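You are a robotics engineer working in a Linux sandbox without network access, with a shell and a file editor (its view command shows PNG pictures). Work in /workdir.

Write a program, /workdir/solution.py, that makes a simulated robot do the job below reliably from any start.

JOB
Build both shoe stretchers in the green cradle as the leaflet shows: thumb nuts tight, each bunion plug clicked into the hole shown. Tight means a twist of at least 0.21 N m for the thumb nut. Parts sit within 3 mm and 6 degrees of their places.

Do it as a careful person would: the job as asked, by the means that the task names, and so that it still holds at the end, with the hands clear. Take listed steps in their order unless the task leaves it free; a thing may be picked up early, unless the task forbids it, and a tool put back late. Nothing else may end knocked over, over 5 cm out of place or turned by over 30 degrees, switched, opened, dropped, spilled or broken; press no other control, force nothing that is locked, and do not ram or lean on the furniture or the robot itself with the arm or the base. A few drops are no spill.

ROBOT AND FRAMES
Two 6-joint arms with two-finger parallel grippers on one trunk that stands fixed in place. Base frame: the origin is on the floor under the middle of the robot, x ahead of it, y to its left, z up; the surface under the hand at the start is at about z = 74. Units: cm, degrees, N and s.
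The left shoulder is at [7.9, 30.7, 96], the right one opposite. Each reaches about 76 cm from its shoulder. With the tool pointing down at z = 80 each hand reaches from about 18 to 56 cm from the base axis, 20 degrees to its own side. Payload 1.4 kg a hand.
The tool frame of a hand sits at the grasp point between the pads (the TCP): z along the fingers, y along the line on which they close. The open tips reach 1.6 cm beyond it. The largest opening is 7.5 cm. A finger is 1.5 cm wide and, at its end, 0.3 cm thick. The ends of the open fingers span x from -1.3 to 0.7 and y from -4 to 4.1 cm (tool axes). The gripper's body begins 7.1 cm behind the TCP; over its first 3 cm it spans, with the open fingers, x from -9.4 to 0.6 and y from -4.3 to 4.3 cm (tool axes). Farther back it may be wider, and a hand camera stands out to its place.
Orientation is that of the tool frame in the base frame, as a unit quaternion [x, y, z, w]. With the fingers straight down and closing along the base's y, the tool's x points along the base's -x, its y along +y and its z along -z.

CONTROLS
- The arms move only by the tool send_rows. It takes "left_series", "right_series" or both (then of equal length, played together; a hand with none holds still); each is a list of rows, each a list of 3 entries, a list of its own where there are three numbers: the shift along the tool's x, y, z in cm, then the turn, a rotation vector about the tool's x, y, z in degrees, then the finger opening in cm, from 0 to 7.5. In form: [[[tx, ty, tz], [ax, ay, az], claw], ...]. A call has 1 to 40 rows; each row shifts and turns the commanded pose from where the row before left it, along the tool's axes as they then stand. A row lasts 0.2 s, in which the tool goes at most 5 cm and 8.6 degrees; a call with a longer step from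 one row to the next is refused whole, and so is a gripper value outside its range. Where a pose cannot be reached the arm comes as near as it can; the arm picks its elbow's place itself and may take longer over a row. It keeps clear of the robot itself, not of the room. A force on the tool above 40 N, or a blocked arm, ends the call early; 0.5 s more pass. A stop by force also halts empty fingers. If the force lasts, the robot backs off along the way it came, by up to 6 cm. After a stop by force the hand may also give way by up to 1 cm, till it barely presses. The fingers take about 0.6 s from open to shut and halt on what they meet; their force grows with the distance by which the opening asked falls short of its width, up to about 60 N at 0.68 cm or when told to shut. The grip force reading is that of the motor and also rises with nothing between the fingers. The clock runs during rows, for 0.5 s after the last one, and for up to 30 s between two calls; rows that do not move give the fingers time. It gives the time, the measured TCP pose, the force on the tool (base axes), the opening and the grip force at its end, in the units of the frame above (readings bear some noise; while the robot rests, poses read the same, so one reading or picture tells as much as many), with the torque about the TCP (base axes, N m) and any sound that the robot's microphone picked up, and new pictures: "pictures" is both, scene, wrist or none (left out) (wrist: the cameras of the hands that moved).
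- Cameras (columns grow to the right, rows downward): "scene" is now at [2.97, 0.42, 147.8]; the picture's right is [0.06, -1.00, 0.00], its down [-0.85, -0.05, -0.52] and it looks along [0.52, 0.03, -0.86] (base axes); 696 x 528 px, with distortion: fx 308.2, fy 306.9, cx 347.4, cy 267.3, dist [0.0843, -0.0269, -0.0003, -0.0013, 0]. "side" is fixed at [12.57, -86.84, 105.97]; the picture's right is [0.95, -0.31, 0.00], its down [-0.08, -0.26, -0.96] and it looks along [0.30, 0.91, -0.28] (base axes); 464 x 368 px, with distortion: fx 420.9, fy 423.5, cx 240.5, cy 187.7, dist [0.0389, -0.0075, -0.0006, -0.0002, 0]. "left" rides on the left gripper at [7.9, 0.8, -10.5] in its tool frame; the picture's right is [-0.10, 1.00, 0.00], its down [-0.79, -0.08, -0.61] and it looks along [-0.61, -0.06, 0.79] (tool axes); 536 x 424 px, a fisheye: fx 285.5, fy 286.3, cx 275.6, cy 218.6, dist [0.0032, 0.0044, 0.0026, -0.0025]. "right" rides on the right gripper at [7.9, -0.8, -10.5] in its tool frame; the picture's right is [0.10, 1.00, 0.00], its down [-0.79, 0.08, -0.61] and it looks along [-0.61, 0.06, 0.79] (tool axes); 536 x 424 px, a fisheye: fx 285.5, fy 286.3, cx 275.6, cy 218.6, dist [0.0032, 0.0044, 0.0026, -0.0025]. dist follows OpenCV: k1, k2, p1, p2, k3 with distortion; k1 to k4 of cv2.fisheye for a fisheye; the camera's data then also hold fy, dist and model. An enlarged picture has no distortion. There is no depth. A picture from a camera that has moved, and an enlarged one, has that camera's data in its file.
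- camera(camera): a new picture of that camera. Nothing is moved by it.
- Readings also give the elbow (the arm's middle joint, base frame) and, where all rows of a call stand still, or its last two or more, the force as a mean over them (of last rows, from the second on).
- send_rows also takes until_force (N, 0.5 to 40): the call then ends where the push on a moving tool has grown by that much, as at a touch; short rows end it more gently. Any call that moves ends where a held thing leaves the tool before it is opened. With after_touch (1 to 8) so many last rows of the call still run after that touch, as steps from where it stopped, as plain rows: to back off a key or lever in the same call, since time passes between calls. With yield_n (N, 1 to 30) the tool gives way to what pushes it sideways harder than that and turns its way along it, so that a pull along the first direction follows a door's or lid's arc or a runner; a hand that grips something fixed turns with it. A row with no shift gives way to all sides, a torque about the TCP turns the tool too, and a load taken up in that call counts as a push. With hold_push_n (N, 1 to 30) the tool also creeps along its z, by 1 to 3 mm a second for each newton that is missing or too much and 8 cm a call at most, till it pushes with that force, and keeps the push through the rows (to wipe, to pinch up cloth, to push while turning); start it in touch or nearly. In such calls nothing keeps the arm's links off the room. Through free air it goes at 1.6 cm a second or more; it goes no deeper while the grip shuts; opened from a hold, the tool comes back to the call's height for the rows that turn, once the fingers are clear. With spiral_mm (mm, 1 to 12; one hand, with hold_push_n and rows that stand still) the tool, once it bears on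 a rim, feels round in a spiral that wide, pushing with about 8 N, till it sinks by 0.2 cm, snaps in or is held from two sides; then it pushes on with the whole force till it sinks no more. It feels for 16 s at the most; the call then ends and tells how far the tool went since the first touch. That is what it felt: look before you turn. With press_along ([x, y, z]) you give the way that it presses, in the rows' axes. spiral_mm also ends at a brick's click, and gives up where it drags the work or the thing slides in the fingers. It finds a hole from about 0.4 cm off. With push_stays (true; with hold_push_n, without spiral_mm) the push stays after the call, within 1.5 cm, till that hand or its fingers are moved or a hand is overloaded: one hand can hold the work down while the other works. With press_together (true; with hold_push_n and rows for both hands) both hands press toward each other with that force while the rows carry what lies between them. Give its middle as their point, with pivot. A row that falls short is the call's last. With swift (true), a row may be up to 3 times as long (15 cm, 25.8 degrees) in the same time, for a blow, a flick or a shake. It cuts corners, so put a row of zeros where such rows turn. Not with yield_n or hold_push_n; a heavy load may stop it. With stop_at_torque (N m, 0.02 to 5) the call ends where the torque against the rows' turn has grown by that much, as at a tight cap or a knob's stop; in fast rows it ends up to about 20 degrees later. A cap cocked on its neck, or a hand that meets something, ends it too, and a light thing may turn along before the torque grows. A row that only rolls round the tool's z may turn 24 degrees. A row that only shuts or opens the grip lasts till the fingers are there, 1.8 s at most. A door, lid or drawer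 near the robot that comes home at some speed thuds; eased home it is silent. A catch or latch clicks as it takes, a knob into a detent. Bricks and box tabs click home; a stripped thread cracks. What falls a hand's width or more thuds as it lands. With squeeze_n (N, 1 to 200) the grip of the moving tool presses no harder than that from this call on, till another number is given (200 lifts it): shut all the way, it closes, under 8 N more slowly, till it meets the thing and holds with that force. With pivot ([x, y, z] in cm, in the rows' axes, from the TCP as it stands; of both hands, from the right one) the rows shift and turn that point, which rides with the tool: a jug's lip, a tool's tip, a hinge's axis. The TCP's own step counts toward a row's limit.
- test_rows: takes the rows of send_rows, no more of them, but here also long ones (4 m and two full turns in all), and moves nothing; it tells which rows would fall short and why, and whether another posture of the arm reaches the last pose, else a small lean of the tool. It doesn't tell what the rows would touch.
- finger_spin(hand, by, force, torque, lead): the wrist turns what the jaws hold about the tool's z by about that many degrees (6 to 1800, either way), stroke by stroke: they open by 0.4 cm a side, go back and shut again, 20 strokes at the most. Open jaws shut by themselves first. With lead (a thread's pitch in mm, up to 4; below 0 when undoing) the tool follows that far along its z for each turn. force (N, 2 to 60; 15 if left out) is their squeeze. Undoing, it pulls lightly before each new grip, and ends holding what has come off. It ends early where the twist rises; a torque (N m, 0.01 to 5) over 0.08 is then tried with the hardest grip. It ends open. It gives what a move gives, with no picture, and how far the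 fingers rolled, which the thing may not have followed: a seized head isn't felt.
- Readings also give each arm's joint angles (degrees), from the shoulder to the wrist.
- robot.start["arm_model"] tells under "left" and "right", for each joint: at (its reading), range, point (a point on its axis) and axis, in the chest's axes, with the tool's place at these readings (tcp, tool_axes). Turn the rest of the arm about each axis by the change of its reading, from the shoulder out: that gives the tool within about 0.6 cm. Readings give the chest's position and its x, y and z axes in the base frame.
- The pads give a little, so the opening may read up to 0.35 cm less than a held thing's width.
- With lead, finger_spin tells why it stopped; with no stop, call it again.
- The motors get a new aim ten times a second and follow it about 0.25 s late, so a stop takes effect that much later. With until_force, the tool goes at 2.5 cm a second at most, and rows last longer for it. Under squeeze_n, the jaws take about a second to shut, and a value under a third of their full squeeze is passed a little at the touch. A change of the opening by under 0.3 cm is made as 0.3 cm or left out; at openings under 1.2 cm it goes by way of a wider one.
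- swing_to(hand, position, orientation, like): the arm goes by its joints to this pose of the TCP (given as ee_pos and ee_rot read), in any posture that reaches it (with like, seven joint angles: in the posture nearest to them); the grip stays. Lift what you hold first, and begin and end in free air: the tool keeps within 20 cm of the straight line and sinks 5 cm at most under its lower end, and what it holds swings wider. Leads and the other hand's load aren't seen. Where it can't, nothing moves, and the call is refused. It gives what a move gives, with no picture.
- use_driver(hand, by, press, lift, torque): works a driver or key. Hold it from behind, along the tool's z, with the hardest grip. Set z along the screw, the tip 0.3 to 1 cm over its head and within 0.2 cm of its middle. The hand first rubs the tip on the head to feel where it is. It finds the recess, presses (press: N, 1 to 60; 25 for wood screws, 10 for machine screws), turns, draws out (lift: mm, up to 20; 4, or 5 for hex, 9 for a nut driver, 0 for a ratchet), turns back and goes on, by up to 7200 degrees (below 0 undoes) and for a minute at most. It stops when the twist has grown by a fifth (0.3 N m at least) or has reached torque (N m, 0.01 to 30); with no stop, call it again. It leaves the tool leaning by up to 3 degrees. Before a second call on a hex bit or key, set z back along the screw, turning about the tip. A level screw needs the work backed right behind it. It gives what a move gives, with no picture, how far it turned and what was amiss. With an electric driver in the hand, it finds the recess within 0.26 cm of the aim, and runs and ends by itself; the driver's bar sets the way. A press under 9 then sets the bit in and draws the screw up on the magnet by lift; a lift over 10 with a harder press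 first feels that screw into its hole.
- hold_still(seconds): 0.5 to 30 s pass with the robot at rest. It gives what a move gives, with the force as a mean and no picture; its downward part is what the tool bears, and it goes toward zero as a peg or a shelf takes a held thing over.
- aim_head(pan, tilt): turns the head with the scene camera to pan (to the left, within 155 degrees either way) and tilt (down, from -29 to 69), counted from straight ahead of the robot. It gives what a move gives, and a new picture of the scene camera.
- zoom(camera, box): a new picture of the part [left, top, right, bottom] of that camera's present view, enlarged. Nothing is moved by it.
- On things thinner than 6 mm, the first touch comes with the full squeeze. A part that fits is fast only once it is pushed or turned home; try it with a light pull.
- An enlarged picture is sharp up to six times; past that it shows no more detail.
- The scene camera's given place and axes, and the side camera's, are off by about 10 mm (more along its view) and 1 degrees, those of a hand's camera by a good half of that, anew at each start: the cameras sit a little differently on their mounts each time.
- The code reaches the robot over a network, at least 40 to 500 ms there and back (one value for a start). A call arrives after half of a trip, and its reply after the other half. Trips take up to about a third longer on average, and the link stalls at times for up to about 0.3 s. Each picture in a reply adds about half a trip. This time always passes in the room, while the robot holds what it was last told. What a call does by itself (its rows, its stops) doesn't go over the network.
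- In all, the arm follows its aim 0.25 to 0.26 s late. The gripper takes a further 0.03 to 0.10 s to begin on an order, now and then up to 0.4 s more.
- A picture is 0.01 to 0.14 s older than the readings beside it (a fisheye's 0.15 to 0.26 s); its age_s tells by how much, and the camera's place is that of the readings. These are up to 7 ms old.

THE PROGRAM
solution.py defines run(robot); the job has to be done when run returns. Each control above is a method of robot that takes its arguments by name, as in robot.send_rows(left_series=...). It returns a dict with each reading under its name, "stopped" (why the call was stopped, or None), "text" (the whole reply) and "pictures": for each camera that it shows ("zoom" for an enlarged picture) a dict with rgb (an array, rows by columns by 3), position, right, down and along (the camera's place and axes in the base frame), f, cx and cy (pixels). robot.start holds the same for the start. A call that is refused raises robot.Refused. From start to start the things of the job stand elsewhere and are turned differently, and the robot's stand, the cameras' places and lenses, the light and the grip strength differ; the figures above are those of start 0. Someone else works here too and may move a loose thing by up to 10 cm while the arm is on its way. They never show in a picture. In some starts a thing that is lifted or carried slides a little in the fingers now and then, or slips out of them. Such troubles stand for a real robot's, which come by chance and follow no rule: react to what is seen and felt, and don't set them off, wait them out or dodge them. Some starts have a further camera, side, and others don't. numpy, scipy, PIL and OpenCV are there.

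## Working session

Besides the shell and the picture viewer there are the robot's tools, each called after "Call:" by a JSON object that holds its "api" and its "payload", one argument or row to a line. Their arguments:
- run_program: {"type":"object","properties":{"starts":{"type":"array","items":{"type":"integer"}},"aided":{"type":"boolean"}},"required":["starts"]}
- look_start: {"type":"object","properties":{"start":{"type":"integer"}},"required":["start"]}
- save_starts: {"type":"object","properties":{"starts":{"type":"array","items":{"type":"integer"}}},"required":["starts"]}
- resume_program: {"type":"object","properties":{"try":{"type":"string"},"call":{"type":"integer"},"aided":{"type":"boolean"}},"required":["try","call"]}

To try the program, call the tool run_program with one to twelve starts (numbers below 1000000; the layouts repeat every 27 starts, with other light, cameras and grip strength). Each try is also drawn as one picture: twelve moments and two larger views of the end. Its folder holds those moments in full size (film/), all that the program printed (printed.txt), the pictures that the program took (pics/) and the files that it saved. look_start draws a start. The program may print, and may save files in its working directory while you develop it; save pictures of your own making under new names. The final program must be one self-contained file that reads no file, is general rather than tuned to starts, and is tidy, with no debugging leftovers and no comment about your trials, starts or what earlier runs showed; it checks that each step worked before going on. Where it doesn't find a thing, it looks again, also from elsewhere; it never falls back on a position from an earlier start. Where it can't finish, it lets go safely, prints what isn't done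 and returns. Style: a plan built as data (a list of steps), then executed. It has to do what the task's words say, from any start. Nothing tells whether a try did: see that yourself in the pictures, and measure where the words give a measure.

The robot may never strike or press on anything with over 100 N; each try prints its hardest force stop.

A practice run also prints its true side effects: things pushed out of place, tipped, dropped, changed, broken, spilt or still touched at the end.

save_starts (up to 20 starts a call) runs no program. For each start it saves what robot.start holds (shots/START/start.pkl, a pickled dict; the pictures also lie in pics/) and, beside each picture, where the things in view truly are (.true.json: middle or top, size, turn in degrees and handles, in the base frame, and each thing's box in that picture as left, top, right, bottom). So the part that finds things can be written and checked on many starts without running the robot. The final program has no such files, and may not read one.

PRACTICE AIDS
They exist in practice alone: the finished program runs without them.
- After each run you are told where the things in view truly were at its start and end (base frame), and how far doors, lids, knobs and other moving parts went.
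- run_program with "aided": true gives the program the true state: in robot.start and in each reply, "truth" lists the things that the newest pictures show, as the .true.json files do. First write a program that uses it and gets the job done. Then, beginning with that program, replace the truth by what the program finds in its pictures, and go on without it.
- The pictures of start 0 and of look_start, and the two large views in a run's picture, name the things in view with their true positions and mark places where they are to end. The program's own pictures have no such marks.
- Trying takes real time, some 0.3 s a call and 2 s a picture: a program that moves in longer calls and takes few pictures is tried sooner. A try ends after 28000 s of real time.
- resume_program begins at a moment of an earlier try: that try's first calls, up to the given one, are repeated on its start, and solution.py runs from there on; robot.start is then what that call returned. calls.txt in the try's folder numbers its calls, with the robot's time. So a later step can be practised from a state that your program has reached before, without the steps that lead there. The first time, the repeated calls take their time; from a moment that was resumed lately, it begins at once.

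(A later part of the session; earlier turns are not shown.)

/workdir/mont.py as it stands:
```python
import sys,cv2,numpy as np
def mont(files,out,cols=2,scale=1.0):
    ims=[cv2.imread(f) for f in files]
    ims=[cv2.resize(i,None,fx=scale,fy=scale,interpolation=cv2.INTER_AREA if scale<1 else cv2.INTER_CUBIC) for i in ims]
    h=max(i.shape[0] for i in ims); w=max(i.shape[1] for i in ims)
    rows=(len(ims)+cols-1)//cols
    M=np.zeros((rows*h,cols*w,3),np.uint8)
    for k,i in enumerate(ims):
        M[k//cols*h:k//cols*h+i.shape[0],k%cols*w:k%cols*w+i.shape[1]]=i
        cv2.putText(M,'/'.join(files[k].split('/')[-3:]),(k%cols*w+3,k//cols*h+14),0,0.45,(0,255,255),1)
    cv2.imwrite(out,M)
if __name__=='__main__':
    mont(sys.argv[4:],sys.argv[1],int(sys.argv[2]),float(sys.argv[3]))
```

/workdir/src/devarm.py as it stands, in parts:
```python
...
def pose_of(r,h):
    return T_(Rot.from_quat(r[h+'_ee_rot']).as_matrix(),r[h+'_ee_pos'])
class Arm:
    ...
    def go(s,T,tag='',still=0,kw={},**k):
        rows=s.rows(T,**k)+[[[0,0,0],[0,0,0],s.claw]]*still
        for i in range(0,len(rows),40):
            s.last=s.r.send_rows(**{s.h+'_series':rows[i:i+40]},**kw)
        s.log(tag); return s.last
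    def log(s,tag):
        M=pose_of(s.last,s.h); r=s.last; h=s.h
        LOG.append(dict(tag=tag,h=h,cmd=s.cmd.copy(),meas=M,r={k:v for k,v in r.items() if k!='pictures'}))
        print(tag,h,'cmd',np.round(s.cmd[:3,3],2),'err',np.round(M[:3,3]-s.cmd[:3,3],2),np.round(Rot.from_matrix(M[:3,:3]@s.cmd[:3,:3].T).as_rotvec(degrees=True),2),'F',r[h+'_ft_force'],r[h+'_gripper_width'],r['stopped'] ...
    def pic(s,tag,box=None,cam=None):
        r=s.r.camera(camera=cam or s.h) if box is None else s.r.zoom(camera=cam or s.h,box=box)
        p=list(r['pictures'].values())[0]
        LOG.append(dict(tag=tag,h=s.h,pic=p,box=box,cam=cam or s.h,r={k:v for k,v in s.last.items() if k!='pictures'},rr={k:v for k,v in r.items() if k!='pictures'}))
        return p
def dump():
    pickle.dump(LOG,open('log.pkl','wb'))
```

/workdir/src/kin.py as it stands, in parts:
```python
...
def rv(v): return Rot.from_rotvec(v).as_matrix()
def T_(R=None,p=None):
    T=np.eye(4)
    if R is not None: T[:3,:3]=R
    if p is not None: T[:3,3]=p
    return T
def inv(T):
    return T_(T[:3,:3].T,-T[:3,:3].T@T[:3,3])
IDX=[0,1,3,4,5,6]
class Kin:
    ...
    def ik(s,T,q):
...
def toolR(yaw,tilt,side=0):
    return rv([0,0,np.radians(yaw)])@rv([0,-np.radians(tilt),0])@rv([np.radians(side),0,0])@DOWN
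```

Call:
{"api": "run_program", "payload": {
  "starts": [0]
}}

```text
start 0: the program ran to its end; ended at 66 s after 75 calls; force stops 0; side effects: none; picture: runs/004_start0/film.png
truly, at the start (base frame, cm): stretcher spindle middle [50.0, 23.0, 78.1], turned 0.0 degrees; left beech toe half middle [58.1, 38.9, 76.7], turned 0.0 degrees; right beech toe half middle [58.1, 31.2, 76.7], turned 0.0 degrees; beech heel block middle [37.1, 31.6, 76.3], turned 113.0 degrees; stretcher spindle middle [50.0, -14.0, 78.1], turned 0.0 degrees; left cedar toe half middle [58.1, -22.1, 76.7], turned 0.0 degrees; right cedar toe half middle [58.1, -29.8, 76.7], turned 0.0 degrees; cedar heel block middle [44.9, -28.2, 76.3], turned 180.0 degrees; thumb nut middle [57.6, 47.8, 75.8], turned -92.0 degrees; thumb nut middle [31.5, -32.1, 75.0], turned -165.0 degrees; small bunion plug middle [70.6, 27.5, 75.1], turned -8.0 degrees; small bunion plug middle [37.9, 46.9, 75.7], turned -17.0 degrees; small bunion plug middle [46.7, -40.8, 74.8], turned -131.0 degrees; small bunion plug middle [35.6, -41.0, 74.8], turned -109.0 degrees; large bunion plug middle [41.3, 41.4, 76.0], turned -60.0 degrees; large bunion plug middle [37.2, -34.3, 76.0], turned 93.0 degrees
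truly, at the end (base frame, cm): stretcher spindle middle [50.0, 23.0, 78.1], turned 0.0 degrees; left beech toe half middle [58.1, 38.9, 76.7], turned 0.0 degrees; right beech toe half middle [58.1, 31.2, 76.7], turned 0.0 degrees; beech heel block middle [37.1, 31.6, 76.3], turned 113.0 degrees; stretcher spindle middle [50.0, -14.0, 78.1], turned 0.0 degrees; left cedar toe half middle [58.1, -22.1, 76.7], turned 0.0 degrees; right cedar toe half middle [58.1, -29.8, 76.7], turned 0.0 degrees; cedar heel block middle [44.9, -28.2, 76.3], turned 180.0 degrees; thumb nut middle [57.6, 47.8, 75.8], turned -92.0 degrees; thumb nut middle [31.5, -32.1, 75.0], turned -165.0 degrees; small bunion plug middle [70.6, 27.5, 75.1], turned -8.0 degrees; small bunion plug middle [37.9, 46.9, 75.7], turned -17.0 degrees; small bunion plug middle [46.7, -40.8, 74.8], turned -131.0 degrees; small bunion plug middle [35.6, -41.0, 74.8], turned -109.0 degrees; large bunion plug middle [41.3, 41.4, 76.0], turned -60.0 degrees; large bunion plug middle [37.2, -34.3, 76.0], turned 93.0 degrees
.   93.05] err [-0.14  0.1  -0.54] [-0.1   0.75 -0.13] F [-1.9, 2.1, -2.5] 7.5 None 38.7
step2 1 left cmd [45.  20.  93.2] err [-0.17  0.1  -0.62] [-0.1   0.86 -0.13] F [-4.2, 1.9, -2.8] 7.5 None 39.5
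step2 -1 left cmd [45.   20.   93.05] err [-0.13  0.08 -0.42] [-0.1   0.75 -0.13] F [-0.1, 0.8, -1.3] 7.5 None 40.4
step2 -1 left cmd [45.  20.  92.9] err [-0.12  0.07 -0.28] [-0.08  0.75 -0.24] F [1.6, -0.5, -0.5] 7.5 None 41.2
step2 -1 left cmd [45.   20.   92.75] err [-0.1   0.07 -0.15] [-0.1   0.64 -0.13] F [-1.6, 0.7, -1.3] 7.5 None 42.0
step2 -1 left cmd [45.  20.  92.6] err [-0.01  0.04 -0.06] [-0.21  0.41 -0.14] F [4.3, -0.6, 1.2] 7.5 None 42.8
step2 -1 left cmd [45.   20.   92.45] err [0.01 0.05 0.07] [-0.21  0.41 -0.14] F [2.0, -0.5, 0.3] 7.5 None 43.6
step2 -1 left cmd [45.  20.  92.3] err [-0.02  0.03 -0.01] [-0.21  0.41 -0.14] F [4.6, -1.1, 1.4] 7.5 None 44.4
step2 -1 left cmd [45.   20.   92.15] err [0.01 0.03 0.08] [-0.21  0.3  -0.14] F [1.7, -0.5, 0.8] 7.5 None 45.2
step2 -1 left cmd [45. 20. 92.] err [0.06 0.03 0.1 ] [-0.21  0.18 -0.14] F [1.5, -0.4, 1.5] 7.5 None 46.0
view left cmd [35. 10. 90.] err [0.41 0.07 0.44] [-0.34 -1.26 -0.34] F [-2.6, 2.3, 1.0] 7.5 None 47.6
view left cmd [45. 10. 88.] err [-0.36 -0.09  0.01] [ 0.34 -0.34 -0.23] F [-9.2, 3.7, -2.5] 7.5 None 49.2
view left cmd [50. 10. 88.] err [-0.23  0.06 -0.59] [-0.2   1.18  0.3 ] F [7.7, -2.6, -0.3] 7.5 None 50.9
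view left cmd [55. 10. 88.] err [-0.22 -0.27 -0.4 ] [-0.44  0.84 -0.43] F [2.1, -0.7, -0.2] 7.5 None 52.3
view left cmd [50.  5. 88.] err [-0.16  0.45 -1.  ] [0.55 1.08 0.61] F [0.8, 0.0, -2.7] 7.5 None 54.5
view left cmd [42. 12. 88.] err [-0.17 -0.1   0.18] [ 0.04 -0.22 -0.7 ] F [-3.5, 0.2, -0.2] 7.5 None 58.4
view left cmd [35. 15. 90.] err [-0.18  0.02  0.16] [ 0.36 -0.42  0.05] F [-6.8, 1.2, -0.6] 7.5 None 61.0
view left cmd [45. 20. 92.] err [-0.14 -0.38 -0.34] [0.   1.11 0.  ] F [6.5, -1.8, 0.3] 7.5 None 63.0
{'stopped': None, 'text': '1.52 times; it has an f, cx and cy of its own', '1.52 times; it has an f, cx and cy of its own': ''} {'position': array([34.73, 20.47, 99.92]), 'right': array([0.0939, 0.9954, 0.021 ]), 'down': array([ 0.6157, -0.0746,  0.7844]), 'along': array([ 0.7824, -0.0606, -0.6199]), 'f': 433.6, 'cx': 286.1, 'cy': 457.0, 'age_s': 0.175}
shut left cmd [45. 20. 92.] err [-0.08 -0.23 -0.38] [0.1  0.75 0.13] F [1.5, 0.0, -0.2] 0.0 None 64.5
half left cmd [45. 20. 92.] err [-0.07 -0.21 -0.38] [-0.01  0.75  0.11] F [0.5, -0.7, -1.0] 2.0 None 65.9
```

```bash
cd /workdir; d=$(ls -d runs/* | tail -1); ls $d; cat $d/printed.txt
```

```text
calls.txt
film
film.png
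log.pkl
pics
printed.txt
solution.py
park right cmd [ 25. -45.  97.] err [ 0.18 -0.1  -0.02] [ 0.    0.23 -0.23] F [5.3, -2.2, 1.0] 7.5 None 2.3
a left cmd [45. 20. 92.] err [-0.45  0.18  0.01] [-0.21  0.41 -0.14] F [-7.4, 2.3, -1.3] 7.5 None 4.7
clock: 4.7
left_ee_pos: [44.55, 20.18, 92.01]
left_ee_rot: [0.001, 0.992, -0.002, 0.127]
left_ft_force: [-7.4, 2.3, -1.3]
left_wrist_torque: [-0.03, 0.02, -0.07]
left_gripper_width: 7.5
left_finger_force: 0.0
left_joint angles: [14.2, 24.8, 0.0, 87.1, 53.9, 93.4, 13.7]
left_elbow: [18.7, 26.81, 120.0]
right_ee_pos: [25.15, -45.12, 96.98]
right_ee_rot: [0.002, 1.0, -0.001, -0.003]
right_ft_force: [3.9, -0.9, 0.7]
right_wrist_torque: [-0.06, 0.04, -0.05]
right_gripper_width: 7.5
right_finger_force: 0.0
right_joint angles: [-32.6, 1.9, 0.0, 105.0, 73.3, 90.2, -32.4]
right_elbow: [8.4, -31.59, 122.4]
left joints allow a turn about the tool's z of: [130.0, -100.0]
chest position: [0.01, -0.02, 95.99]
chest axes: [[1.0, 0.0, 0.0], [0.0, 1.0, 0.0], [0.0, 0.0, 1.0]]
head pan, tilt: [3.2, 58.8]
dict_keys(['stopped', 'text', 'clock', 'left_ee_pos', 'left_ee_rot', 'left_ft_force', 'left_wrist_torque', 'left_gripper_width', 'left_finger_force', 'left_joint angles', 'left_elbow', 'right_ee_pos', 'right_ee_rot', 'right_ft_force', 'right_wrist_torque', 'right_gripper_width', 'right_finger_force', 'right_joint angles', 'right_elbow', "left joints allow a turn about the tool's z of", 'chest position', 'chest axes', 'head pan, tilt', 'pictures'])
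still left cmd [45. 20. 92.] err [-0.45  0.15  0.02] [-0.21  0.41 -0.14] F [-5.2, 2.6, -0.6] 7.5 None 5.5
still left cmd [45. 20. 92.] err [-0.44  0.15  0.02] [-0.21  0.41 -0.14] F [-5.6, 1.5, -1.3] 7.5 None 6.3
still left cmd [45. 20. 92.] err [-0.44  0.14  0.03] [-0.21  0.41 -0.14] F [-5.0, 1.6, -0.3] 7.5 None 7.1
step0 1 left cmd [45.15 20.   92.  ] err [-0.24  0.05  0.03] [-0.33  0.07 -0.16] F [-5.3, 2.0, -2.3] 7.5 None 8.0
step0 1 left cmd [45.3 20.  92. ] err [-0.2   0.02  0.1 ] [-0.33  0.05 -0.16] F [-4.3, 1.7, -1.5] 7.5 None 8.8
step0 1 left cmd [45.45 20.   92.  ] err [-0.22 -0.    0.03] [-0.33 -0.06 -0.16] F [-5.4, 0.8, -1.5] 7.5 None 9.6
step0 1 left cmd [45.6 20.  92. ] err [-0.18  0.04  0.09] [-0.34 -0.06 -0.04] F [-8.3, 2.3, -2.4] 7.5 None 10.4
step0 1 left cmd [45.75 20.   92.  ] err [-0.24 -0.05  0.08] [-0.34 -0.06 -0.04] F [-4.4, 1.2, -0.3] 7.5 None 11.2
step0 1 left cmd [45.9 20.  92. ] err [-0.19 -0.07  0.03] [-0.34 -0.06 -0.04] F [-5.3, 1.7, -1.4] 7.5 None 12.0
step0 1 left cmd [46.05 20.   92.  ] err [-0.21 -0.    0.08] [-0.36 -0.06  0.07] F [-4.8, 0.5, -1.5] 7.5 None 12.8
step0 1 left cmd [46.2 20.  92. ] err [-0.18 -0.1   0.03] [-0.34 -0.17 -0.04] F [-4.8, 0.9, -2.5] 7.5 None 13.6
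step0 -1 left cmd [46.05 20.   92.  ] err [-0.03 -0.09  0.1 ] [-0.34 -0.06 -0.04] F [-1.9, 0.6, 0.0] 7.5 None 14.4
step0 -1 left cmd [45.9 20.  92. ] err [ 0.1  -0.18  0.11] [-0.33 -0.06 -0.16] F [0.5, 0.1, 0.8] 7.5 None 15.2
step0 -1 left cmd [45.75 20.   92.  ] err [ 0.1  -0.16 -0.06] [-0.33  0.18 -0.16] F [4.5, -0.5, 1.7] 7.5 None 16.0
step0 -1 left cmd [45.6 20.  92. ] err [-0.02 -0.08 -0.28] [-0.1   0.75 -0.13] F [4.4, -1.1, 0.7] 7.5 None 16.8
step0 -1 left cmd [45.45 20.   92.  ] err [-0.   -0.05 -0.44] [-0.1   0.86 -0.13] F [5.8, -0.8, -0.1] 7.5 None 17.6
step0 -1 left cmd [45.3 20.  92. ] err [ 0.04 -0.04 -0.45] [ 0.03  0.99 -0.23] F [5.5, -0.7, 1.1] 7.5 None 18.4
step0 -1 left cmd [45.15 20.   92.  ] err [-0.05  0.02 -0.44] [ 0.03  0.99 -0.23] F [6.1, -1.5, 0.2] 7.5 None 19.2
step0 -1 left cmd [45. 20. 92.] err [-0.02  0.03 -0.4 ] [ 0.03  0.99 -0.23] F [5.3, -0.6, 0.8] 7.5 None 20.0
step1 1 left cmd [45.   20.15 92.  ] err [-0.07 -0.07 -0.37] [ 0.01  0.99 -0.11] F [4.4, -0.6, 1.2] 7.5 None 20.8
step1 1 left cmd [45.  20.3 92. ] err [-0.05 -0.11 -0.38] [-0.    0.99 -0.  ] F [5.1, -1.3, 0.9] 7.5 None 21.6
step1 1 left cmd [45.   20.45 92.  ] err [-0.06 -0.16 -0.36] [-0.13  0.86  0.1 ] F [1.3, -1.7, 1.2] 7.5 None 22.4
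step1 1 left cmd [45.  20.6 92. ] err [-0.05 -0.28 -0.36] [-0.    0.86 -0.  ] F [4.1, -2.3, 0.5] 7.5 None 23.3
step1 1 left cmd [45.   20.75 92.  ] err [-0.05 -0.29 -0.37] [-0.    0.86 -0.  ] F [4.9, -1.8, 1.0] 7.5 None 24.1
step1 1 left cmd [45.  20.9 92. ] err [-0.01 -0.31 -0.32] [-0.    0.75 -0.  ] F [7.9, -3.6, 2.0] 7.5 None 24.9
step1 1 left cmd [45.   21.05 92.  ] err [-0.04 -0.26 -0.41] [0.11 0.86 0.01] F [4.4, -1.7, 0.3] 7.5 None 25.7
step1 1 left cmd [45.  21.2 92. ] err [-0.05 -0.26 -0.37] [0.11 0.75 0.01] F [0.3, -0.2, -0.3] 7.5 None 26.6
step1 -1 left cmd [45.   21.05 92.  ] err [-0.06 -0.12 -0.36] [0.11 0.75 0.01] F [1.8, -1.4, 0.0] 7.5 None 27.4
step1 -1 left cmd [45.  20.9 92. ] err [-0.09 -0.09 -0.35] [ 0.13  0.75 -0.1 ] F [1.9, -0.3, 0.2] 7.5 None 28.1
step1 -1 left cmd [45.   20.75 92.  ] err [-0.1   0.01 -0.35] [ 0.13  0.75 -0.1 ] F [1.0, -0.4, -0.3] 7.5 None 29.0
step1 -1 left cmd [45.  20.6 92. ] err [-0.11  0.1  -0.37] [ 0.14  0.75 -0.21] F [0.0, 1.0, -0.7] 7.5 None 29.8
step1 -1 left cmd [45.   20.45 92.  ] err [-0.12  0.21 -0.34] [ 0.13  0.75 -0.1 ] F [0.1, 0.9, -0.7] 7.5 None 30.6
step1 -1 left cmd [45.  20.3 92. ] err [-0.18  0.11 -0.36] [ 0.03  0.75 -0.23] F [-0.4, 0.3, -0.7] 7.5 None 31.4
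step1 -1 left cmd [45.   20.15 92.  ] err [-0.2   0.15 -0.35] [ 0.03  0.75 -0.23] F [-2.2, 0.5, -1.4] 7.5 None 32.2
step1 -1 left cmd [45. 20. 92.] err [-0.22  0.16 -0.36] [-0.1   0.75 -0.13] F [0.4, 0.2, -0.8] 7.5 None 33.0
step2 1 left cmd [45.   20.   92.15] err [-0.18  0.12 -0.42] [-0.1   0.75 -0.13] F [-2.3, 1.6, -2.5] 7.5 None 33.8
step2 1 left cmd [45.  20.  92.3] err [-0.11  0.13 -0.38] [-0.1   0.64 -0.13] F [0.4, 0.2, -1.9] 7.5 None 34.6
step2 1 left cmd [45.   20.   92.45] err [-0.13  0.14 -0.45] [-0.1   0.75 -0.13] F [-3.0, 1.0, -2.5] 7.5 None 35.4
step2 1 left cmd [45.  20.  92.6] err [-0.18  0.11 -0.55] [-0.1   0.75 -0.13] F [-6.4, 1.5, -3.9] 7.5 None 36.3
step2 1 left cmd [45.   20.   92.75] err [-0.1   0.08 -0.41] [-0.1   0.64 -0.13] F [2.2, 0.1, -1.2] 7.5 None 37.1
step2 1 left cmd [45.  20.  92.9] err [-0.18  0.1  -0.51] [-0.1   0.75 -0.13] F [-1.3, 1.5, -1.5] 7.5 None 37.9
step2 1 left cmd [45.   20.   93.05] err [-0.14  0.1  -0.54] [-0.1   0.75 -0.13] F [-1.9, 2.1, -2.5] 7.5 None 38.7
step2 1 left cmd [45.  20.  93.2] err [-0.17  0.1  -0.62] [-0.1   0.86 -0.13] F [-4.2, 1.9, -2.8] 7.5 None 39.5
step2 -1 left cmd [45.   20.   93.05] err [-0.13  0.08 -0.42] [-0.1   0.75 -0.13] F [-0.1, 0.8, -1.3] 7.5 None 40.4
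step2 -1 left cmd [45.  20.  92.9] err [-0.12  0.07 -0.28] [-0.08  0.75 -0.24] F [1.6, -0.5, -0.5] 7.5 None 41.2
step2 -1 left cmd [45.   20.   92.75] err [-0.1   0.07 -0.15] [-0.1   0.64 -0.13] F [-1.6, 0.7, -1.3] 7.5 None 42.0
step2 -1 left cmd [45.  20.  92.6] err [-0.01  0.04 -0.06] [-0.21  0.41 -0.14] F [4.3, -0.6, 1.2] 7.5 None 42.8
step2 -1 left cmd [45.   20.   92.45] err [0.01 0.05 0.07] [-0.21  0.41 -0.14] F [2.0, -0.5, 0.3] 7.5 None 43.6
step2 -1 left cmd [45.  20.  92.3] err [-0.02  0.03 -0.01] [-0.21  0.41 -0.14] F [4.6, -1.1, 1.4] 7.5 None 44.4
step2 -1 left cmd [45.   20.   92.15] err [0.01 0.03 0.08] [-0.21  0.3  -0.14] F [1.7, -0.5, 0.8] 7.5 None 45.2
step2 -1 left cmd [45. 20. 92.] err [0.06 0.03 0.1 ] [-0.21  0.18 -0.14] F [1.5, -0.4, 1.5] 7.5 None 46.0
view left cmd [35. 10. 90.] err [0.41 0.07 0.44] [-0.34 -1.26 -0.34] F [-2.6, 2.3, 1.0] 7.5 None 47.6
view left cmd [45. 10. 88.] err [-0.36 -0.09  0.01] [ 0.34 -0.34 -0.23] F [-9.2, 3.7, -2.5] 7.5 None 49.2
view left cmd [50. 10. 88.] err [-0.23  0.06 -0.59] [-0.2   1.18  0.3 ] F [7.7, -2.6, -0.3] 7.5 None 50.9
view left cmd [55. 10. 88.] err [-0.22 -0.27 -0.4 ] [-0.44  0.84 -0.43] F [2.1, -0.7, -0.2] 7.5 None 52.3
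view left cmd [50.  5. 88.] err [-0.16  0.45 -1.  ] [0.55 1.08 0.61] F [0.8, 0.0, -2.7] 7.5 None 54.5
view left cmd [42. 12. 88.] err [-0.17 -0.1   0.18] [ 0.04 -0.22 -0.7 ] F [-3.5, 0.2, -0.2] 7.5 None 58.4
view left cmd [35. 15. 90.] err [-0.18  0.02  0.16] [ 0.36 -0.42  0.05] F [-6.8, 1.2, -0.6] 7.5 None 61.0
view left cmd [45. 20. 92.] err [-0.14 -0.38 -0.34] [0.   1.11 0.  ] F [6.5, -1.8, 0.3] 7.5 None 63.0
{'stopped': None, 'text': '1.52 times; it has an f, cx and cy of its own', '1.52 times; it has an f, cx and cy of its own': ''} {'position': array([34.73, 20.47, 99.92]), 'right': array([0.0939, 0.9954, 0.021 ]), 'down': array([ 0.6157, -0.0746,  0.7844]), 'along': array([ 0.7824, -0.0606, -0.6199]), 'f': 433.6, 'cx': 286.1, 'cy': 457.0, 'age_s': 0.175}
shut left cmd [45. 20. 92.] err [-0.08 -0.23 -0.38] [0.1  0.75 0.13] F [1.5, 0.0, -0.2] 0.0 None 64.5
half left cmd [45. 20. 92.] err [-0.07 -0.21 -0.38] [-0.01  0.75  0.11] F [0.5, -0.7, -1.0] 2.0 None 65.9
```

```bash
cd /workdir; ls runs/004_start0/pics | grep png | tr '\n' ' '; python3 mont.py viz/m.png 3 1 $(ls runs/004_start0/pics/*_left.png | sed -n '2,6p;8p') $(ls runs/004_start0/pics/*_left.png | tail -2) $(ls runs/004_start0/pics/*zoom.png | tail -1)
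```

```text
000_left.png 000_right.png 000_scene.png 000_side.png 063_left.png 065_left.png 068_left.png 070_left.png 072_left.png 075_left.png 077_left.png 079_left.png 080_zoom.png 083_left.png 084_zoom.png 086_left.png 
```

View /workdir/viz/m.png

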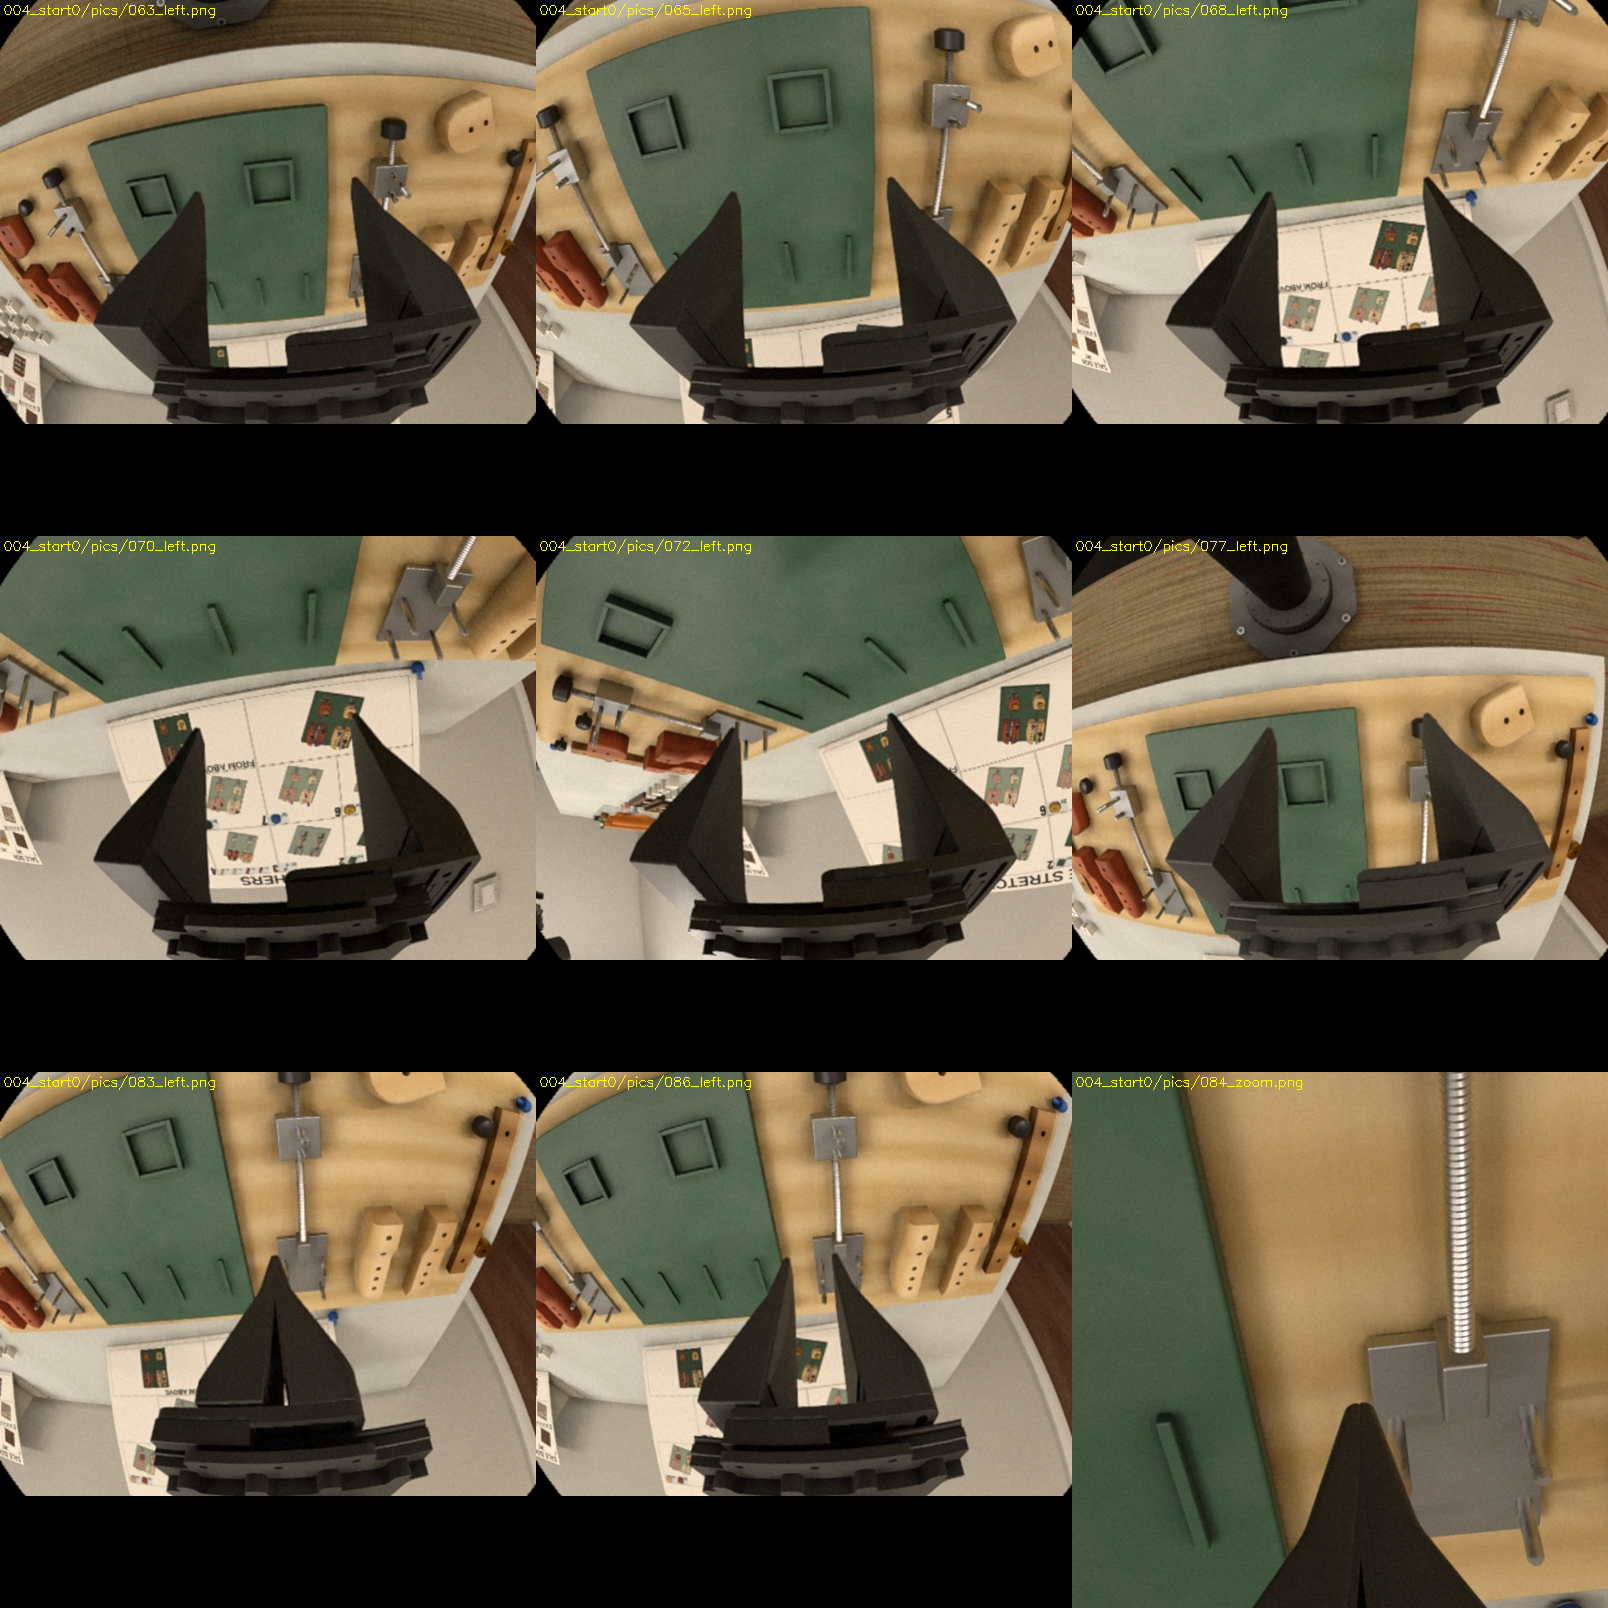

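```bash
cd /workdir; cat > src/cam.py <<'EOF'
class Cam:
    def __init__(s,p):
        U,_,V=np.linalg.svd(np.array([p['right'],p['down'],p['along']],float).T)
        s.T=T_(U@V,p['position']); s.f=np.array([p['f'],p.get('fy',p['f'])]); s.c=np.array([p['cx'],p['cy']])
        s.model=p.get('model'); s.dist=np.array(p.get('dist',[0,0,0,0,0]),float); s.rgb=p.get('rgb')
    def px(s,P):
        if s.model=='fisheye':
            r=np.hypot(P[...,0],P[...,1])+1e-9; t=np.arctan2(r,P[...,2]); k=s.dist; t2=t*t
            xy=P[...,:2]*(t*(1+t2*(k[0]+t2*(k[1]+t2*(k[2]+t2*k[3]))))/r)[...,None]
        else:
            xy=P[...,:2]/P[...,2:]
            if s.model=='radial':
                k1,k2,p1,p2,k3=s.dist; x,y=xy[...,0],xy[...,1]; r2=x*x+y*y; g=1+r2*(k1+r2*(k2+r2*k3))
                xy=np.stack([x*g+2*p1*x*y+p2*(r2+2*x*x),y*g+p1*(r2+2*y*y)+2*p2*x*y],-1)
        return xy*s.f+s.c
    def proj(s,P,T=None):
        T=s.T if T is None else T
        return s.px((np.asarray(P,float)-T[:3,3])@T[:3,:3])
    def ray(s,uv):
        m=(np.asarray(uv,float)-s.c)/s.f
        if s.model=='fisheye':
            d=np.linalg.norm(m,axis=-1,keepdims=True)+1e-9; t=d.copy(); k=s.dist
            for i in range(5): t2=t*t; t=d/(1+t2*(k[0]+t2*(k[1]+t2*(k[2]+t2*k[3]))))
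            return np.concatenate([m/d*np.sin(t),np.cos(t)],-1)
        x=np.concatenate([m,np.ones_like(m[...,:1])],-1)
        if s.model=='radial':
            for i in range(8): x[...,:2]+=m-(s.px(x)-s.c)/s.f
        return x/np.linalg.norm(x,axis=-1,keepdims=True)
    def onz(s,uv,z,T=None):
        T=s.T if T is None else T
        d=s.ray(uv)@T[:3,:3].T
        return T[:3,3]+d*((z-T[2,3])/d[...,2:])
EOF
cat > exp2.py <<'EOF'
def run(robot):
    L=Arm(robot,'left'); R=Arm(robot,'right')
    c0=Cam(robot.start['pictures']['left']); X=inv(L.cmd)@c0.T
    sc=Cam(robot.start['pictures']['scene'])
    R.go(T_(toolR(0,0),[25,-50,97]),'park')
    L.go(T_(toolR(0,0),[25,55,100]),'park')
    def szoom(tag,P):
        u=sc.proj(P); L.pic(tag,[u[0]-58,u[1]-44,u[0]+58,u[1]+44],cam='scene')
    for tag,P in [('cr',[40,9.5,76]),('spL',[40,33,76]),('rackL',[40,45,76]),('spR',[40,-14,76]),('rackR',[40,-26,76])]: szoom(tag,P)
    def view(tag,yaw,tilt,P,dist,up,half):
        Rt=toolR(yaw,tilt); d=Rt@X[:3,:3]@np.array([0,-np.sin(np.radians(up)),np.cos(np.radians(up))])
        T=T_(Rt,np.array(P)-dist*d-Rt@X[:3,3])
        q,e=L.k.ik(T,np.radians(np.array(L.last['left_joint angles'])[IDX]))
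        if e>0.1 or T[2,3]<84: print('skip',tag,e,T[:3,3]); return
        U=L.cmd.copy(); U[2,3]=max(U[2,3],90); L.go(U); U=T.copy(); U[2,3]=max(U[2,3],90); L.go(U)
        L.go(T,tag); L.pic(tag+'_full')
        u=c0.proj(P,pose_of(L.last,'left')@X)
        L.pic(tag,[max(0,u[0]-half),max(0,u[1]-half),min(535,u[0]+half),min(423,u[1]+half)])
    view('toe_top',0,-10,[48,40,77],22,20,100)
    view('toe_side',-80,10,[48,40,77],24,0,95)
    view('toe_side2',80,10,[48,40,77],24,0,95)
    view('toe_back',0,30,[48,40,77],30,0,70)
    view('plate_top',0,-10,[48.5,28,76],22,20,75)
    view('plate_side',80,10,[48.5,28,76],24,0,75)
    view('block_top',0,-15,[31,28,77],20,20,75)
    view('block_side',80,10,[31,28,77],22,0,75)
    view('block_side2',-80,10,[31,28,77],22,0,75)
    view('heel_top',0,-15,[34.3,42,77],20,20,65)
    view('heel_side',70,15,[34.3,42,77],22,0,65)
    view('plugs',0,-10,[23.6,37.6,76],21,10,75)
    view('plugs2',90,10,[23.6,37.6,76],24,0,65)
    view('nut',30,10,[33.5,52.9,76],24,0,45)
    view('pocket',-30,-10,[32,15,76],21,20,70)
    view('pocket_side',-90,10,[32,15,76],24,0,70)
    view('rails',-30,-10,[47,15,76],23,20,90)
    view('rails_side',-90,10,[47,15,76],24,0,90)
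    L.go(T_(toolR(0,0),[35,15,98]),'fing')
    for yaw,tilt,claw in [(0,0,3),(0,-40,3),(-90,-0,3),(-110,60,0),(-110,60,3)]:
        T=T_(toolR(yaw,tilt),[22,8,110]); print(L.k.ik(T,np.radians([30,30,90,50,90,0]))[1])
        L.go(T,'fing',claw=claw,still=2); u=sc.proj(T[:3,3]-3*T[:3,2]); L.pic('fing',[u[0]-80,u[1]-60,u[0]+80,u[1]+60],cam='scene')
    dump()
EOF
cat src/kin.py src/cam.py src/devarm.py exp2.py > solution.py
```

```text
(no output)
```

Call:
{"api": "run_program", "payload": {
  "starts": [3]
}}

```text
start 3: the program ran to its end; ended at 53 s after 48 calls; force stops 0; side effects: none; picture: runs/005_start3/film.png
truly, at the start (base frame, cm): stretcher spindle middle [40.0, 28.0, 78.1], turned 0.0 degrees; left beech toe half middle [48.1, 43.9, 76.7], turned 0.0 degrees; right beech toe half middle [48.1, 36.2, 76.7], turned 0.0 degrees; beech heel block middle [34.3, 42.0, 76.3], turned 134.0 degrees; stretcher spindle middle [40.0, -9.0, 78.1], turned 0.0 degrees; left cedar toe half middle [48.1, -17.1, 76.7], turned 0.0 degrees; right cedar toe half middle [48.1, -24.8, 76.7], turned 0.0 degrees; cedar heel block middle [32.9, -24.3, 76.3], turned 163.0 degrees; thumb nut middle [33.5, 52.9, 75.8], turned 130.0 degrees; thumb nut middle [23.7, -32.1, 75.8], turned -88.0 degrees; small bunion plug middle [50.8, 53.1, 75.7], turned -51.0 degrees; small bunion plug middle [23.1, 40.4, 75.7], turned -104.0 degrees; small bunion plug middle [23.9, -28.3, 75.7], turned 9.0 degrees; small bunion plug middle [53.4, -30.5, 75.7], turned -100.0 degrees; large bunion plug middle [24.2, 34.8, 76.0], turned 27.0 degrees; large bunion plug middle [27.7, -34.2, 76.0], turned 3.0 degrees
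truly, at the end (base frame, cm): stretcher spindle middle [40.0, 28.0, 78.1], turned 0.0 degrees; left beech toe half middle [48.1, 43.9, 76.7], turned 0.0 degrees; right beech toe half middle [48.1, 36.2, 76.7], turned 0.0 degrees; beech heel block middle [34.3, 42.0, 76.3], turned 134.0 degrees; stretcher spindle middle [40.0, -9.0, 78.1], turned 0.0 degrees; left cedar toe half middle [48.1, -17.1, 76.7], turned 0.0 degrees; right cedar toe half middle [48.1, -24.8, 76.7], turned 0.0 degrees; cedar heel block middle [32.9, -24.3, 76.3], turned 163.0 degrees; thumb nut middle [33.5, 52.9, 75.8], turned 130.0 degrees; thumb nut middle [23.7, -32.1, 75.8], turned -88.0 degrees; small bunion plug middle [23.1, 40.4, 75.7], turned -104.0 degrees; small bunion plug middle [23.9, -28.3, 75.7], turned 9.0 degrees; small bunion plug middle [53.4, -30.5, 75.7], turned -100.0 degrees; large bunion plug middle [24.2, 34.8, 76.0], turned 27.0 degrees; large bunion plug middle [27.7, -34.2, 76.0], turned 3.0 degrees; large bunion plug middle [57.3, -29.7, 76.0], turned -12.0 degrees
[ 0.53 -0.75  0.51] F [-2.1, 0.0, 0.5] 7.49 None 25.3
block_top left cmd [35.   27.84 84.82] err [0.38 0.13 0.59] [ 0.39 -0.75  0.3 ] F [0.5, 0.5, 2.1] 7.49 None 26.3
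skip block_side 3.322359460507753e-05 [29.29402248 21.58423275 82.87629046]
skip block_side2 2.2812407433446394e-05 [30.40877285 34.61232782 82.87629046]
 left cmd [35.   27.84 90.  ] err [-0.17  0.19 -0.47] [0.5  0.76 0.28] F [-0.5, 0.5, -2.2] 7.49 None 27.5
 left cmd [38.3  41.84 90.  ] err [ 0.07 -0.29  0.13] [-0.08 -0.75  0.24] F [-8.1, -2.8, -0.8] 7.49 None 29.1
heel_top left cmd [38.3  41.84 84.82] err [ 0.17 -0.19  0.74] [ 0.04 -0.86  0.34] F [1.6, 0.1, 1.7] 7.49 None 30.1
skip heel_side 0.00014547552582716835 [31.33929612 35.52032902 82.27743449]
 left cmd [38.3  41.84 90.  ] err [-0.22 -0.28 -0.91] [-0.64  1.1   0.43] F [-0.5, 0.1, -3.0] 7.49 None 31.3
 left cmd [23.22 37.8  90.  ] err [0.12 0.19 0.08] [0.25 0.67 0.21] F [4.9, 0.1, -0.2] 7.49 None 33.1
plugs left cmd [23.22 37.8  84.32] err [0.35 0.38 0.49] [ 0.7  -0.6   0.17] F [-0.4, -0.7, 2.6] 7.49 None 34.1
skip plugs2 0.0007622057488918453 [22.91561994 29.51079664 83.22215066]
skip nut 0.0006757249462341975 [26.15235436 49.44808884 83.22215066]
 left cmd [23.22 37.8  90.  ] err [-0.25  0.11 -0.27] [0.25 0.78 0.21] F [-0.7, 0.0, -2.7] 7.49 None 35.3
 left cmd [34.68 13.3  90.  ] err [0.01 0.44 0.13] [ 0.   -0.62 -0.02] F [-8.1, 3.9, -1.9] 7.49 None 37.9
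pocket left cmd [34.68 13.3  85.13] err [0.35 0.12 0.59] [-0.21 -0.92 -0.13] F [-0.2, 0.8, 3.0] 7.49 None 38.9
skip pocket_side 9.721749411874196e-05 [32.68438006 23.08920336 83.22215066]
skip rails 5.418015594561802 [49.48216062 13.48791739 87.10919253]
skip rails_side 1.3739427158250398e-05 [47.68438006 23.08920336 83.22215066]
fing left cmd [35. 15. 98.] err [ 0.04 -0.03 -0.77] [ 0.34  1.03 -0.57] F [1.5, -0.7, -2.2] 7.49 None 41.0
12.950381082272417
fing left cmd [ 22.   8. 110.] err [ 7.95  4.45 -7.97] [ 0.34  0.92 -0.23] F [1.3, 0.6, -1.7] 2.97 None 42.1
31.15189230355283
fing left cmd [ 22.   8. 110.] err [ 7.91  4.42 -7.96] [  0.33 -38.97  -0.12] F [0.0, -0.2, -2.1] 2.97 None 43.1
14.505666708482352
fing left cmd [ 22.   8. 110.] err [ 7.87  4.2  -7.73] [ -0.   -38.82   0.66] F [1.3, -2.8, 2.5] 2.97 None 47.6
9.610397781532036e-06
fing left cmd [ 22.   8. 110.] err [ 7.74  4.36 -7.95] [  0.16 -39.53   0.33] F [-4.3, -2.2, -3.7] 0.0 None 51.0
9.610397781532036e-06
fing left cmd [ 22.   8. 110.] err [ 7.7   4.32 -7.95] [  0.16 -39.53   0.33] F [0.4, 0.5, 0.4] 3.01 None 52.9
```

```bash
cd /workdir; d=$(ls -d runs/* | tail -1); grep -v '^ left' $d/printed.txt | cut -c1-110; cat > ex.py <<'EOF'
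import pickle,sys,cv2,os
d=sys.argv[1]; L=pickle.load(open(d+'/log.pkl','rb')); os.makedirs(d+'/t',exist_ok=True)
for i,e in enumerate(L):
    if 'pic' in e: cv2.imwrite(f"{d}/t/{i}_{e['tag']}.png",e['pic']['rgb'][...,::-1]); print(f"{i}_{e['tag']}",end=' ')
EOF
python3 ex.py $d
```

```text
park right cmd [ 25. -50.  97.] err [-0.31  0.35 -0.19] [-0.34  0.46 -0.23] F [-4.1, 5.5, -3.2] 7.49 None 2.8
park left cmd [ 25.  55. 100.] err [-0.3  -0.03 -0.01] [0.69 0.11 0.11] F [-4.7, -5.0, -3.7] 7.49 None 6.6
skip toe_top 8.89100353180448 [51.03905372 39.90253158 87.11855577]
toe_side left cmd [47.27 48.09 84.22] err [-0.02  0.25  0.99] [ 0.77 -0.65  0.41] F [1.6, 1.7, 2.6] 7.49 None 
toe_side2 left cmd [45.92 32.15 84.22] err [0.34 0.09 0.71] [-0.23 -0.96 -0.18] F [3.5, -0.4, 1.7] 7.49 None 2
skip toe_back 0.00039054783748877715 [32.39038173 41.03959947 83.30091933]
skip plate_top 4.12769140936691 [51.53905372 27.90253158 86.11855577]
skip plate_side 0.0004998792061270189 [46.42134179 20.15253117 83.22215066]
block_top left cmd [35.   27.84 84.82] err [0.38 0.13 0.59] [ 0.39 -0.75  0.3 ] F [0.5, 0.5, 2.1] 7.49 None 26
skip block_side 3.322359460507753e-05 [29.29402248 21.58423275 82.87629046]
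skip block_side2 2.2812407433446394e-05 [30.40877285 34.61232782 82.87629046]
heel_top left cmd [38.3  41.84 84.82] err [ 0.17 -0.19  0.74] [ 0.04 -0.86  0.34] F [1.6, 0.1, 1.7] 7.49 None 
skip heel_side 0.00014547552582716835 [31.33929612 35.52032902 82.27743449]
plugs left cmd [23.22 37.8  84.32] err [0.35 0.38 0.49] [ 0.7  -0.6   0.17] F [-0.4, -0.7, 2.6] 7.49 None 34.1
skip plugs2 0.0007622057488918453 [22.91561994 29.51079664 83.22215066]
skip nut 0.0006757249462341975 [26.15235436 49.44808884 83.22215066]
pocket left cmd [34.68 13.3  85.13] err [0.35 0.12 0.59] [-0.21 -0.92 -0.13] F [-0.2, 0.8, 3.0] 7.49 None 38.9
skip pocket_side 9.721749411874196e-05 [32.68438006 23.08920336 83.22215066]
skip rails 5.418015594561802 [49.48216062 13.48791739 87.10919253]
skip rails_side 1.3739427158250398e-05 [47.68438006 23.08920336 83.22215066]
fing left cmd [35. 15. 98.] err [ 0.04 -0.03 -0.77] [ 0.34  1.03 -0.57] F [1.5, -0.7, -2.2] 7.49 None 41.0
12.950381082272417
fing left cmd [ 22.   8. 110.] err [ 7.95  4.45 -7.97] [ 0.34  0.92 -0.23] F [1.3, 0.6, -1.7] 2.97 None 42.1
31.15189230355283
fing left cmd [ 22.   8. 110.] err [ 7.91  4.42 -7.96] [  0.33 -38.97  -0.12] F [0.0, -0.2, -2.1] 2.97 None 43
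14.505666708482352
fing left cmd [ 22.   8. 110.] err [ 7.87  4.2  -7.73] [ -0.   -38.82   0.66] F [1.3, -2.8, 2.5] 2.97 None 47.
9.610397781532036e-06
fing left cmd [ 22.   8. 110.] err [ 7.74  4.36 -7.95] [  0.16 -39.53   0.33] F [-4.3, -2.2, -3.7] 0.0 None 51
9.610397781532036e-06
fing left cmd [ 22.   8. 110.] err [ 7.7   4.32 -7.95] [  0.16 -39.53   0.33] F [0.4, 0.5, 0.4] 3.01 None 52.9
2_cr 3_spL 4_rackL 5_spR 6_rackR 10_toe_side_full 11_toe_side 15_toe_side2_full 16_toe_side2 20_block_top_full 21_block_top 25_heel_top_full 26_heel_top 30_plugs_full 31_plugs 35_pocket_full 36_pocket 39_fing 41_fing 43_fing 45_fing 47_fing 
```

```bash
cd /workdir; python3 - <<'EOF'
s=open('exp2.py').read()
s=s.replace("""        Rt=toolR(yaw,tilt); d=Rt""","""        Rt=toolR(yaw,tilt); d=Rt""").replace("""        T=T_(Rt,np.array(P)-dist*d-Rt@X[:3,3])
""","""        for dist in np.arange(dist,40):
            T=T_(Rt,np.array(P)-dist*d-Rt@X[:3,3])
            if T[2,3]>84.2: break
""")
s=s.replace("'toe_top',0,-10","'toe_top',0,5").replace("'plate_top',0,-10","'plate_top',0,5").replace("'rails',-30,-10","'rails',-30,8")
s=s.replace("view('toe_back',0,30","view('toe_low',-85,30,[48,40,77],24,0,70)\n    view('plate_low',85,35,[48.5,28,77],24,0,60)\n    view('block_low',-85,35,[31,28,77],24,0,60)\n    view('plugs_low',90,35,[23.6,37.6,76],24,0,50)\n    view('toe_back',0,30")
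a=s.index("    L.go(T_(toolR(0,0),[35,15,98])"); 
s=s[:a]+"""    L.go(T_(toolR(0,0),[35,15,98]),'fing')
    for yaw,tilt,claw,P in [(-30,60,3,[38,10,110]),(-90,60,3,[32,0,108]),(-90,60,0,[32,0,108])]:
        T=T_(toolR(yaw,tilt),P); print(L.k.ik(T,np.radians([30,30,90,50,90,0]))[1])
        L.go(T,'fing',claw=claw,still=2); u=sc.proj(T[:3,3]-3*T[:3,2]); L.pic('fing',[u[0]-80,u[1]-60,u[0]+80,u[1]+60],cam='scene')
    T=T_(toolR(-90,60)@rv([0,0,np.pi/2]),[32,0,108]); print(L.k.ik(T,np.radians([30,30,90,50,90,0]))[1])
    L.go(T,'fing',claw=3,still=2); u=sc.proj(T[:3,3]-3*T[:3,2]); L.pic('fing',[u[0]-80,u[1]-60,u[0]+80,u[1]+60],cam='scene')
    dump()
"""
open('exp2.py','w').write(s)
EOF
sed -i 's/^        print(tag,h/        if tag: print(tag,h/' src/devarm.py
cat src/kin.py src/cam.py src/devarm.py exp2.py > solution.py; echo 'print("."*2500)' > /dev/null; sed -i 's/^    dump()/    dump(); print("\\n"*2200)/' solution.py
```

```text
(no output)
```

Call:
{"api": "run_program", "payload": {
  "starts": [3]
}}

```text
start 3: the program ran to its end; ended at 124 s after 106 calls; force stops 0; side effects: none; picture: runs/006_start3/film.png
truly, at the start (base frame, cm): stretcher spindle middle [40.0, 28.0, 78.1], turned 0.0 degrees; left beech toe half middle [48.1, 43.9, 76.7], turned 0.0 degrees; right beech toe half middle [48.1, 36.2, 76.7], turned 0.0 degrees; beech heel block middle [34.3, 42.0, 76.3], turned 134.0 degrees; stretcher spindle middle [40.0, -9.0, 78.1], turned 0.0 degrees; left cedar toe half middle [48.1, -17.1, 76.7], turned 0.0 degrees; right cedar toe half middle [48.1, -24.8, 76.7], turned 0.0 degrees; cedar heel block middle [32.9, -24.3, 76.3], turned 163.0 degrees; thumb nut middle [33.5, 52.9, 75.8], turned 130.0 degrees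; thumb nut middle [23.7, -32.1, 75.8], turned -88.0 degrees; small bunion plug middle [50.8, 53.1, 75.7], turned -51.0 degrees; small bunion plug middle [23.1, 40.4, 75.7], turned -104.0 degrees; small bunion plug middle [23.9, -28.3, 75.7], turned 9.0 degrees; small bunion plug middle [53.4, -30.5, 75.7], turned -100.0 degrees; large bunion plug middle [24.2, 34.8, 76.0], turned 27.0 degrees; large bunion plug middle [27.7, -34.2, 76.0], turned 3.0 degrees
truly, at the end (base frame, cm): stretcher spindle middle [40.0, 28.0, 78.1], turned 0.0 degrees; left beech toe half middle [48.1, 43.9, 76.7], turned 0.0 degrees; right beech toe half middle [48.1, 36.2, 76.7], turned 0.0 degrees; beech heel block middle [34.3, 42.0, 76.3], turned 134.0 degrees; stretcher spindle middle [40.0, -9.0, 78.1], turned 0.0 degrees; left cedar toe half middle [48.1, -17.1, 76.7], turned 0.0 degrees; right cedar toe half middle [48.1, -24.8, 76.7], turned 0.0 degrees; cedar heel block middle [32.9, -24.3, 76.3], turned 163.0 degrees; thumb nut middle [33.5, 52.9, 75.8], turned 130.0 degrees; thumb nut middle [23.7, -32.1, 75.8], turned -88.0 degrees; small bunion plug middle [23.1, 40.4, 75.7], turned -104.0 degrees; small bunion plug middle [23.9, -28.3, 75.7], turned 9.0 degrees; small bunion plug middle [53.4, -30.5, 75.7], turned -100.0 degrees; large bunion plug middle [24.2, 34.8, 76.0], turned 27.0 degrees; large bunion plug middle [27.7, -34.2, 76.0], turned 3.0 degrees; large bunion plug middle [57.3, -29.7, 76.0], turned -12.0 degrees
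 0.72] F [-3.4, 2.4, -3.1] 2.97 None 118.0
1.6459646080864402e-05
fing left cmd [ 32.   0. 108.] err [0.02 0.24 0.06] [-0.23 -0.4   0.6 ] F [-2.8, 0.9, -2.4] 0.0 None 119.5
2.3771965585093264
fing left cmd [ 32.   0. 108.] err [-0.1  -0.2  -0.04] [0.14 6.1  3.23] F [3.5, -1.9, 1.7] 3.01 None 123.7
```

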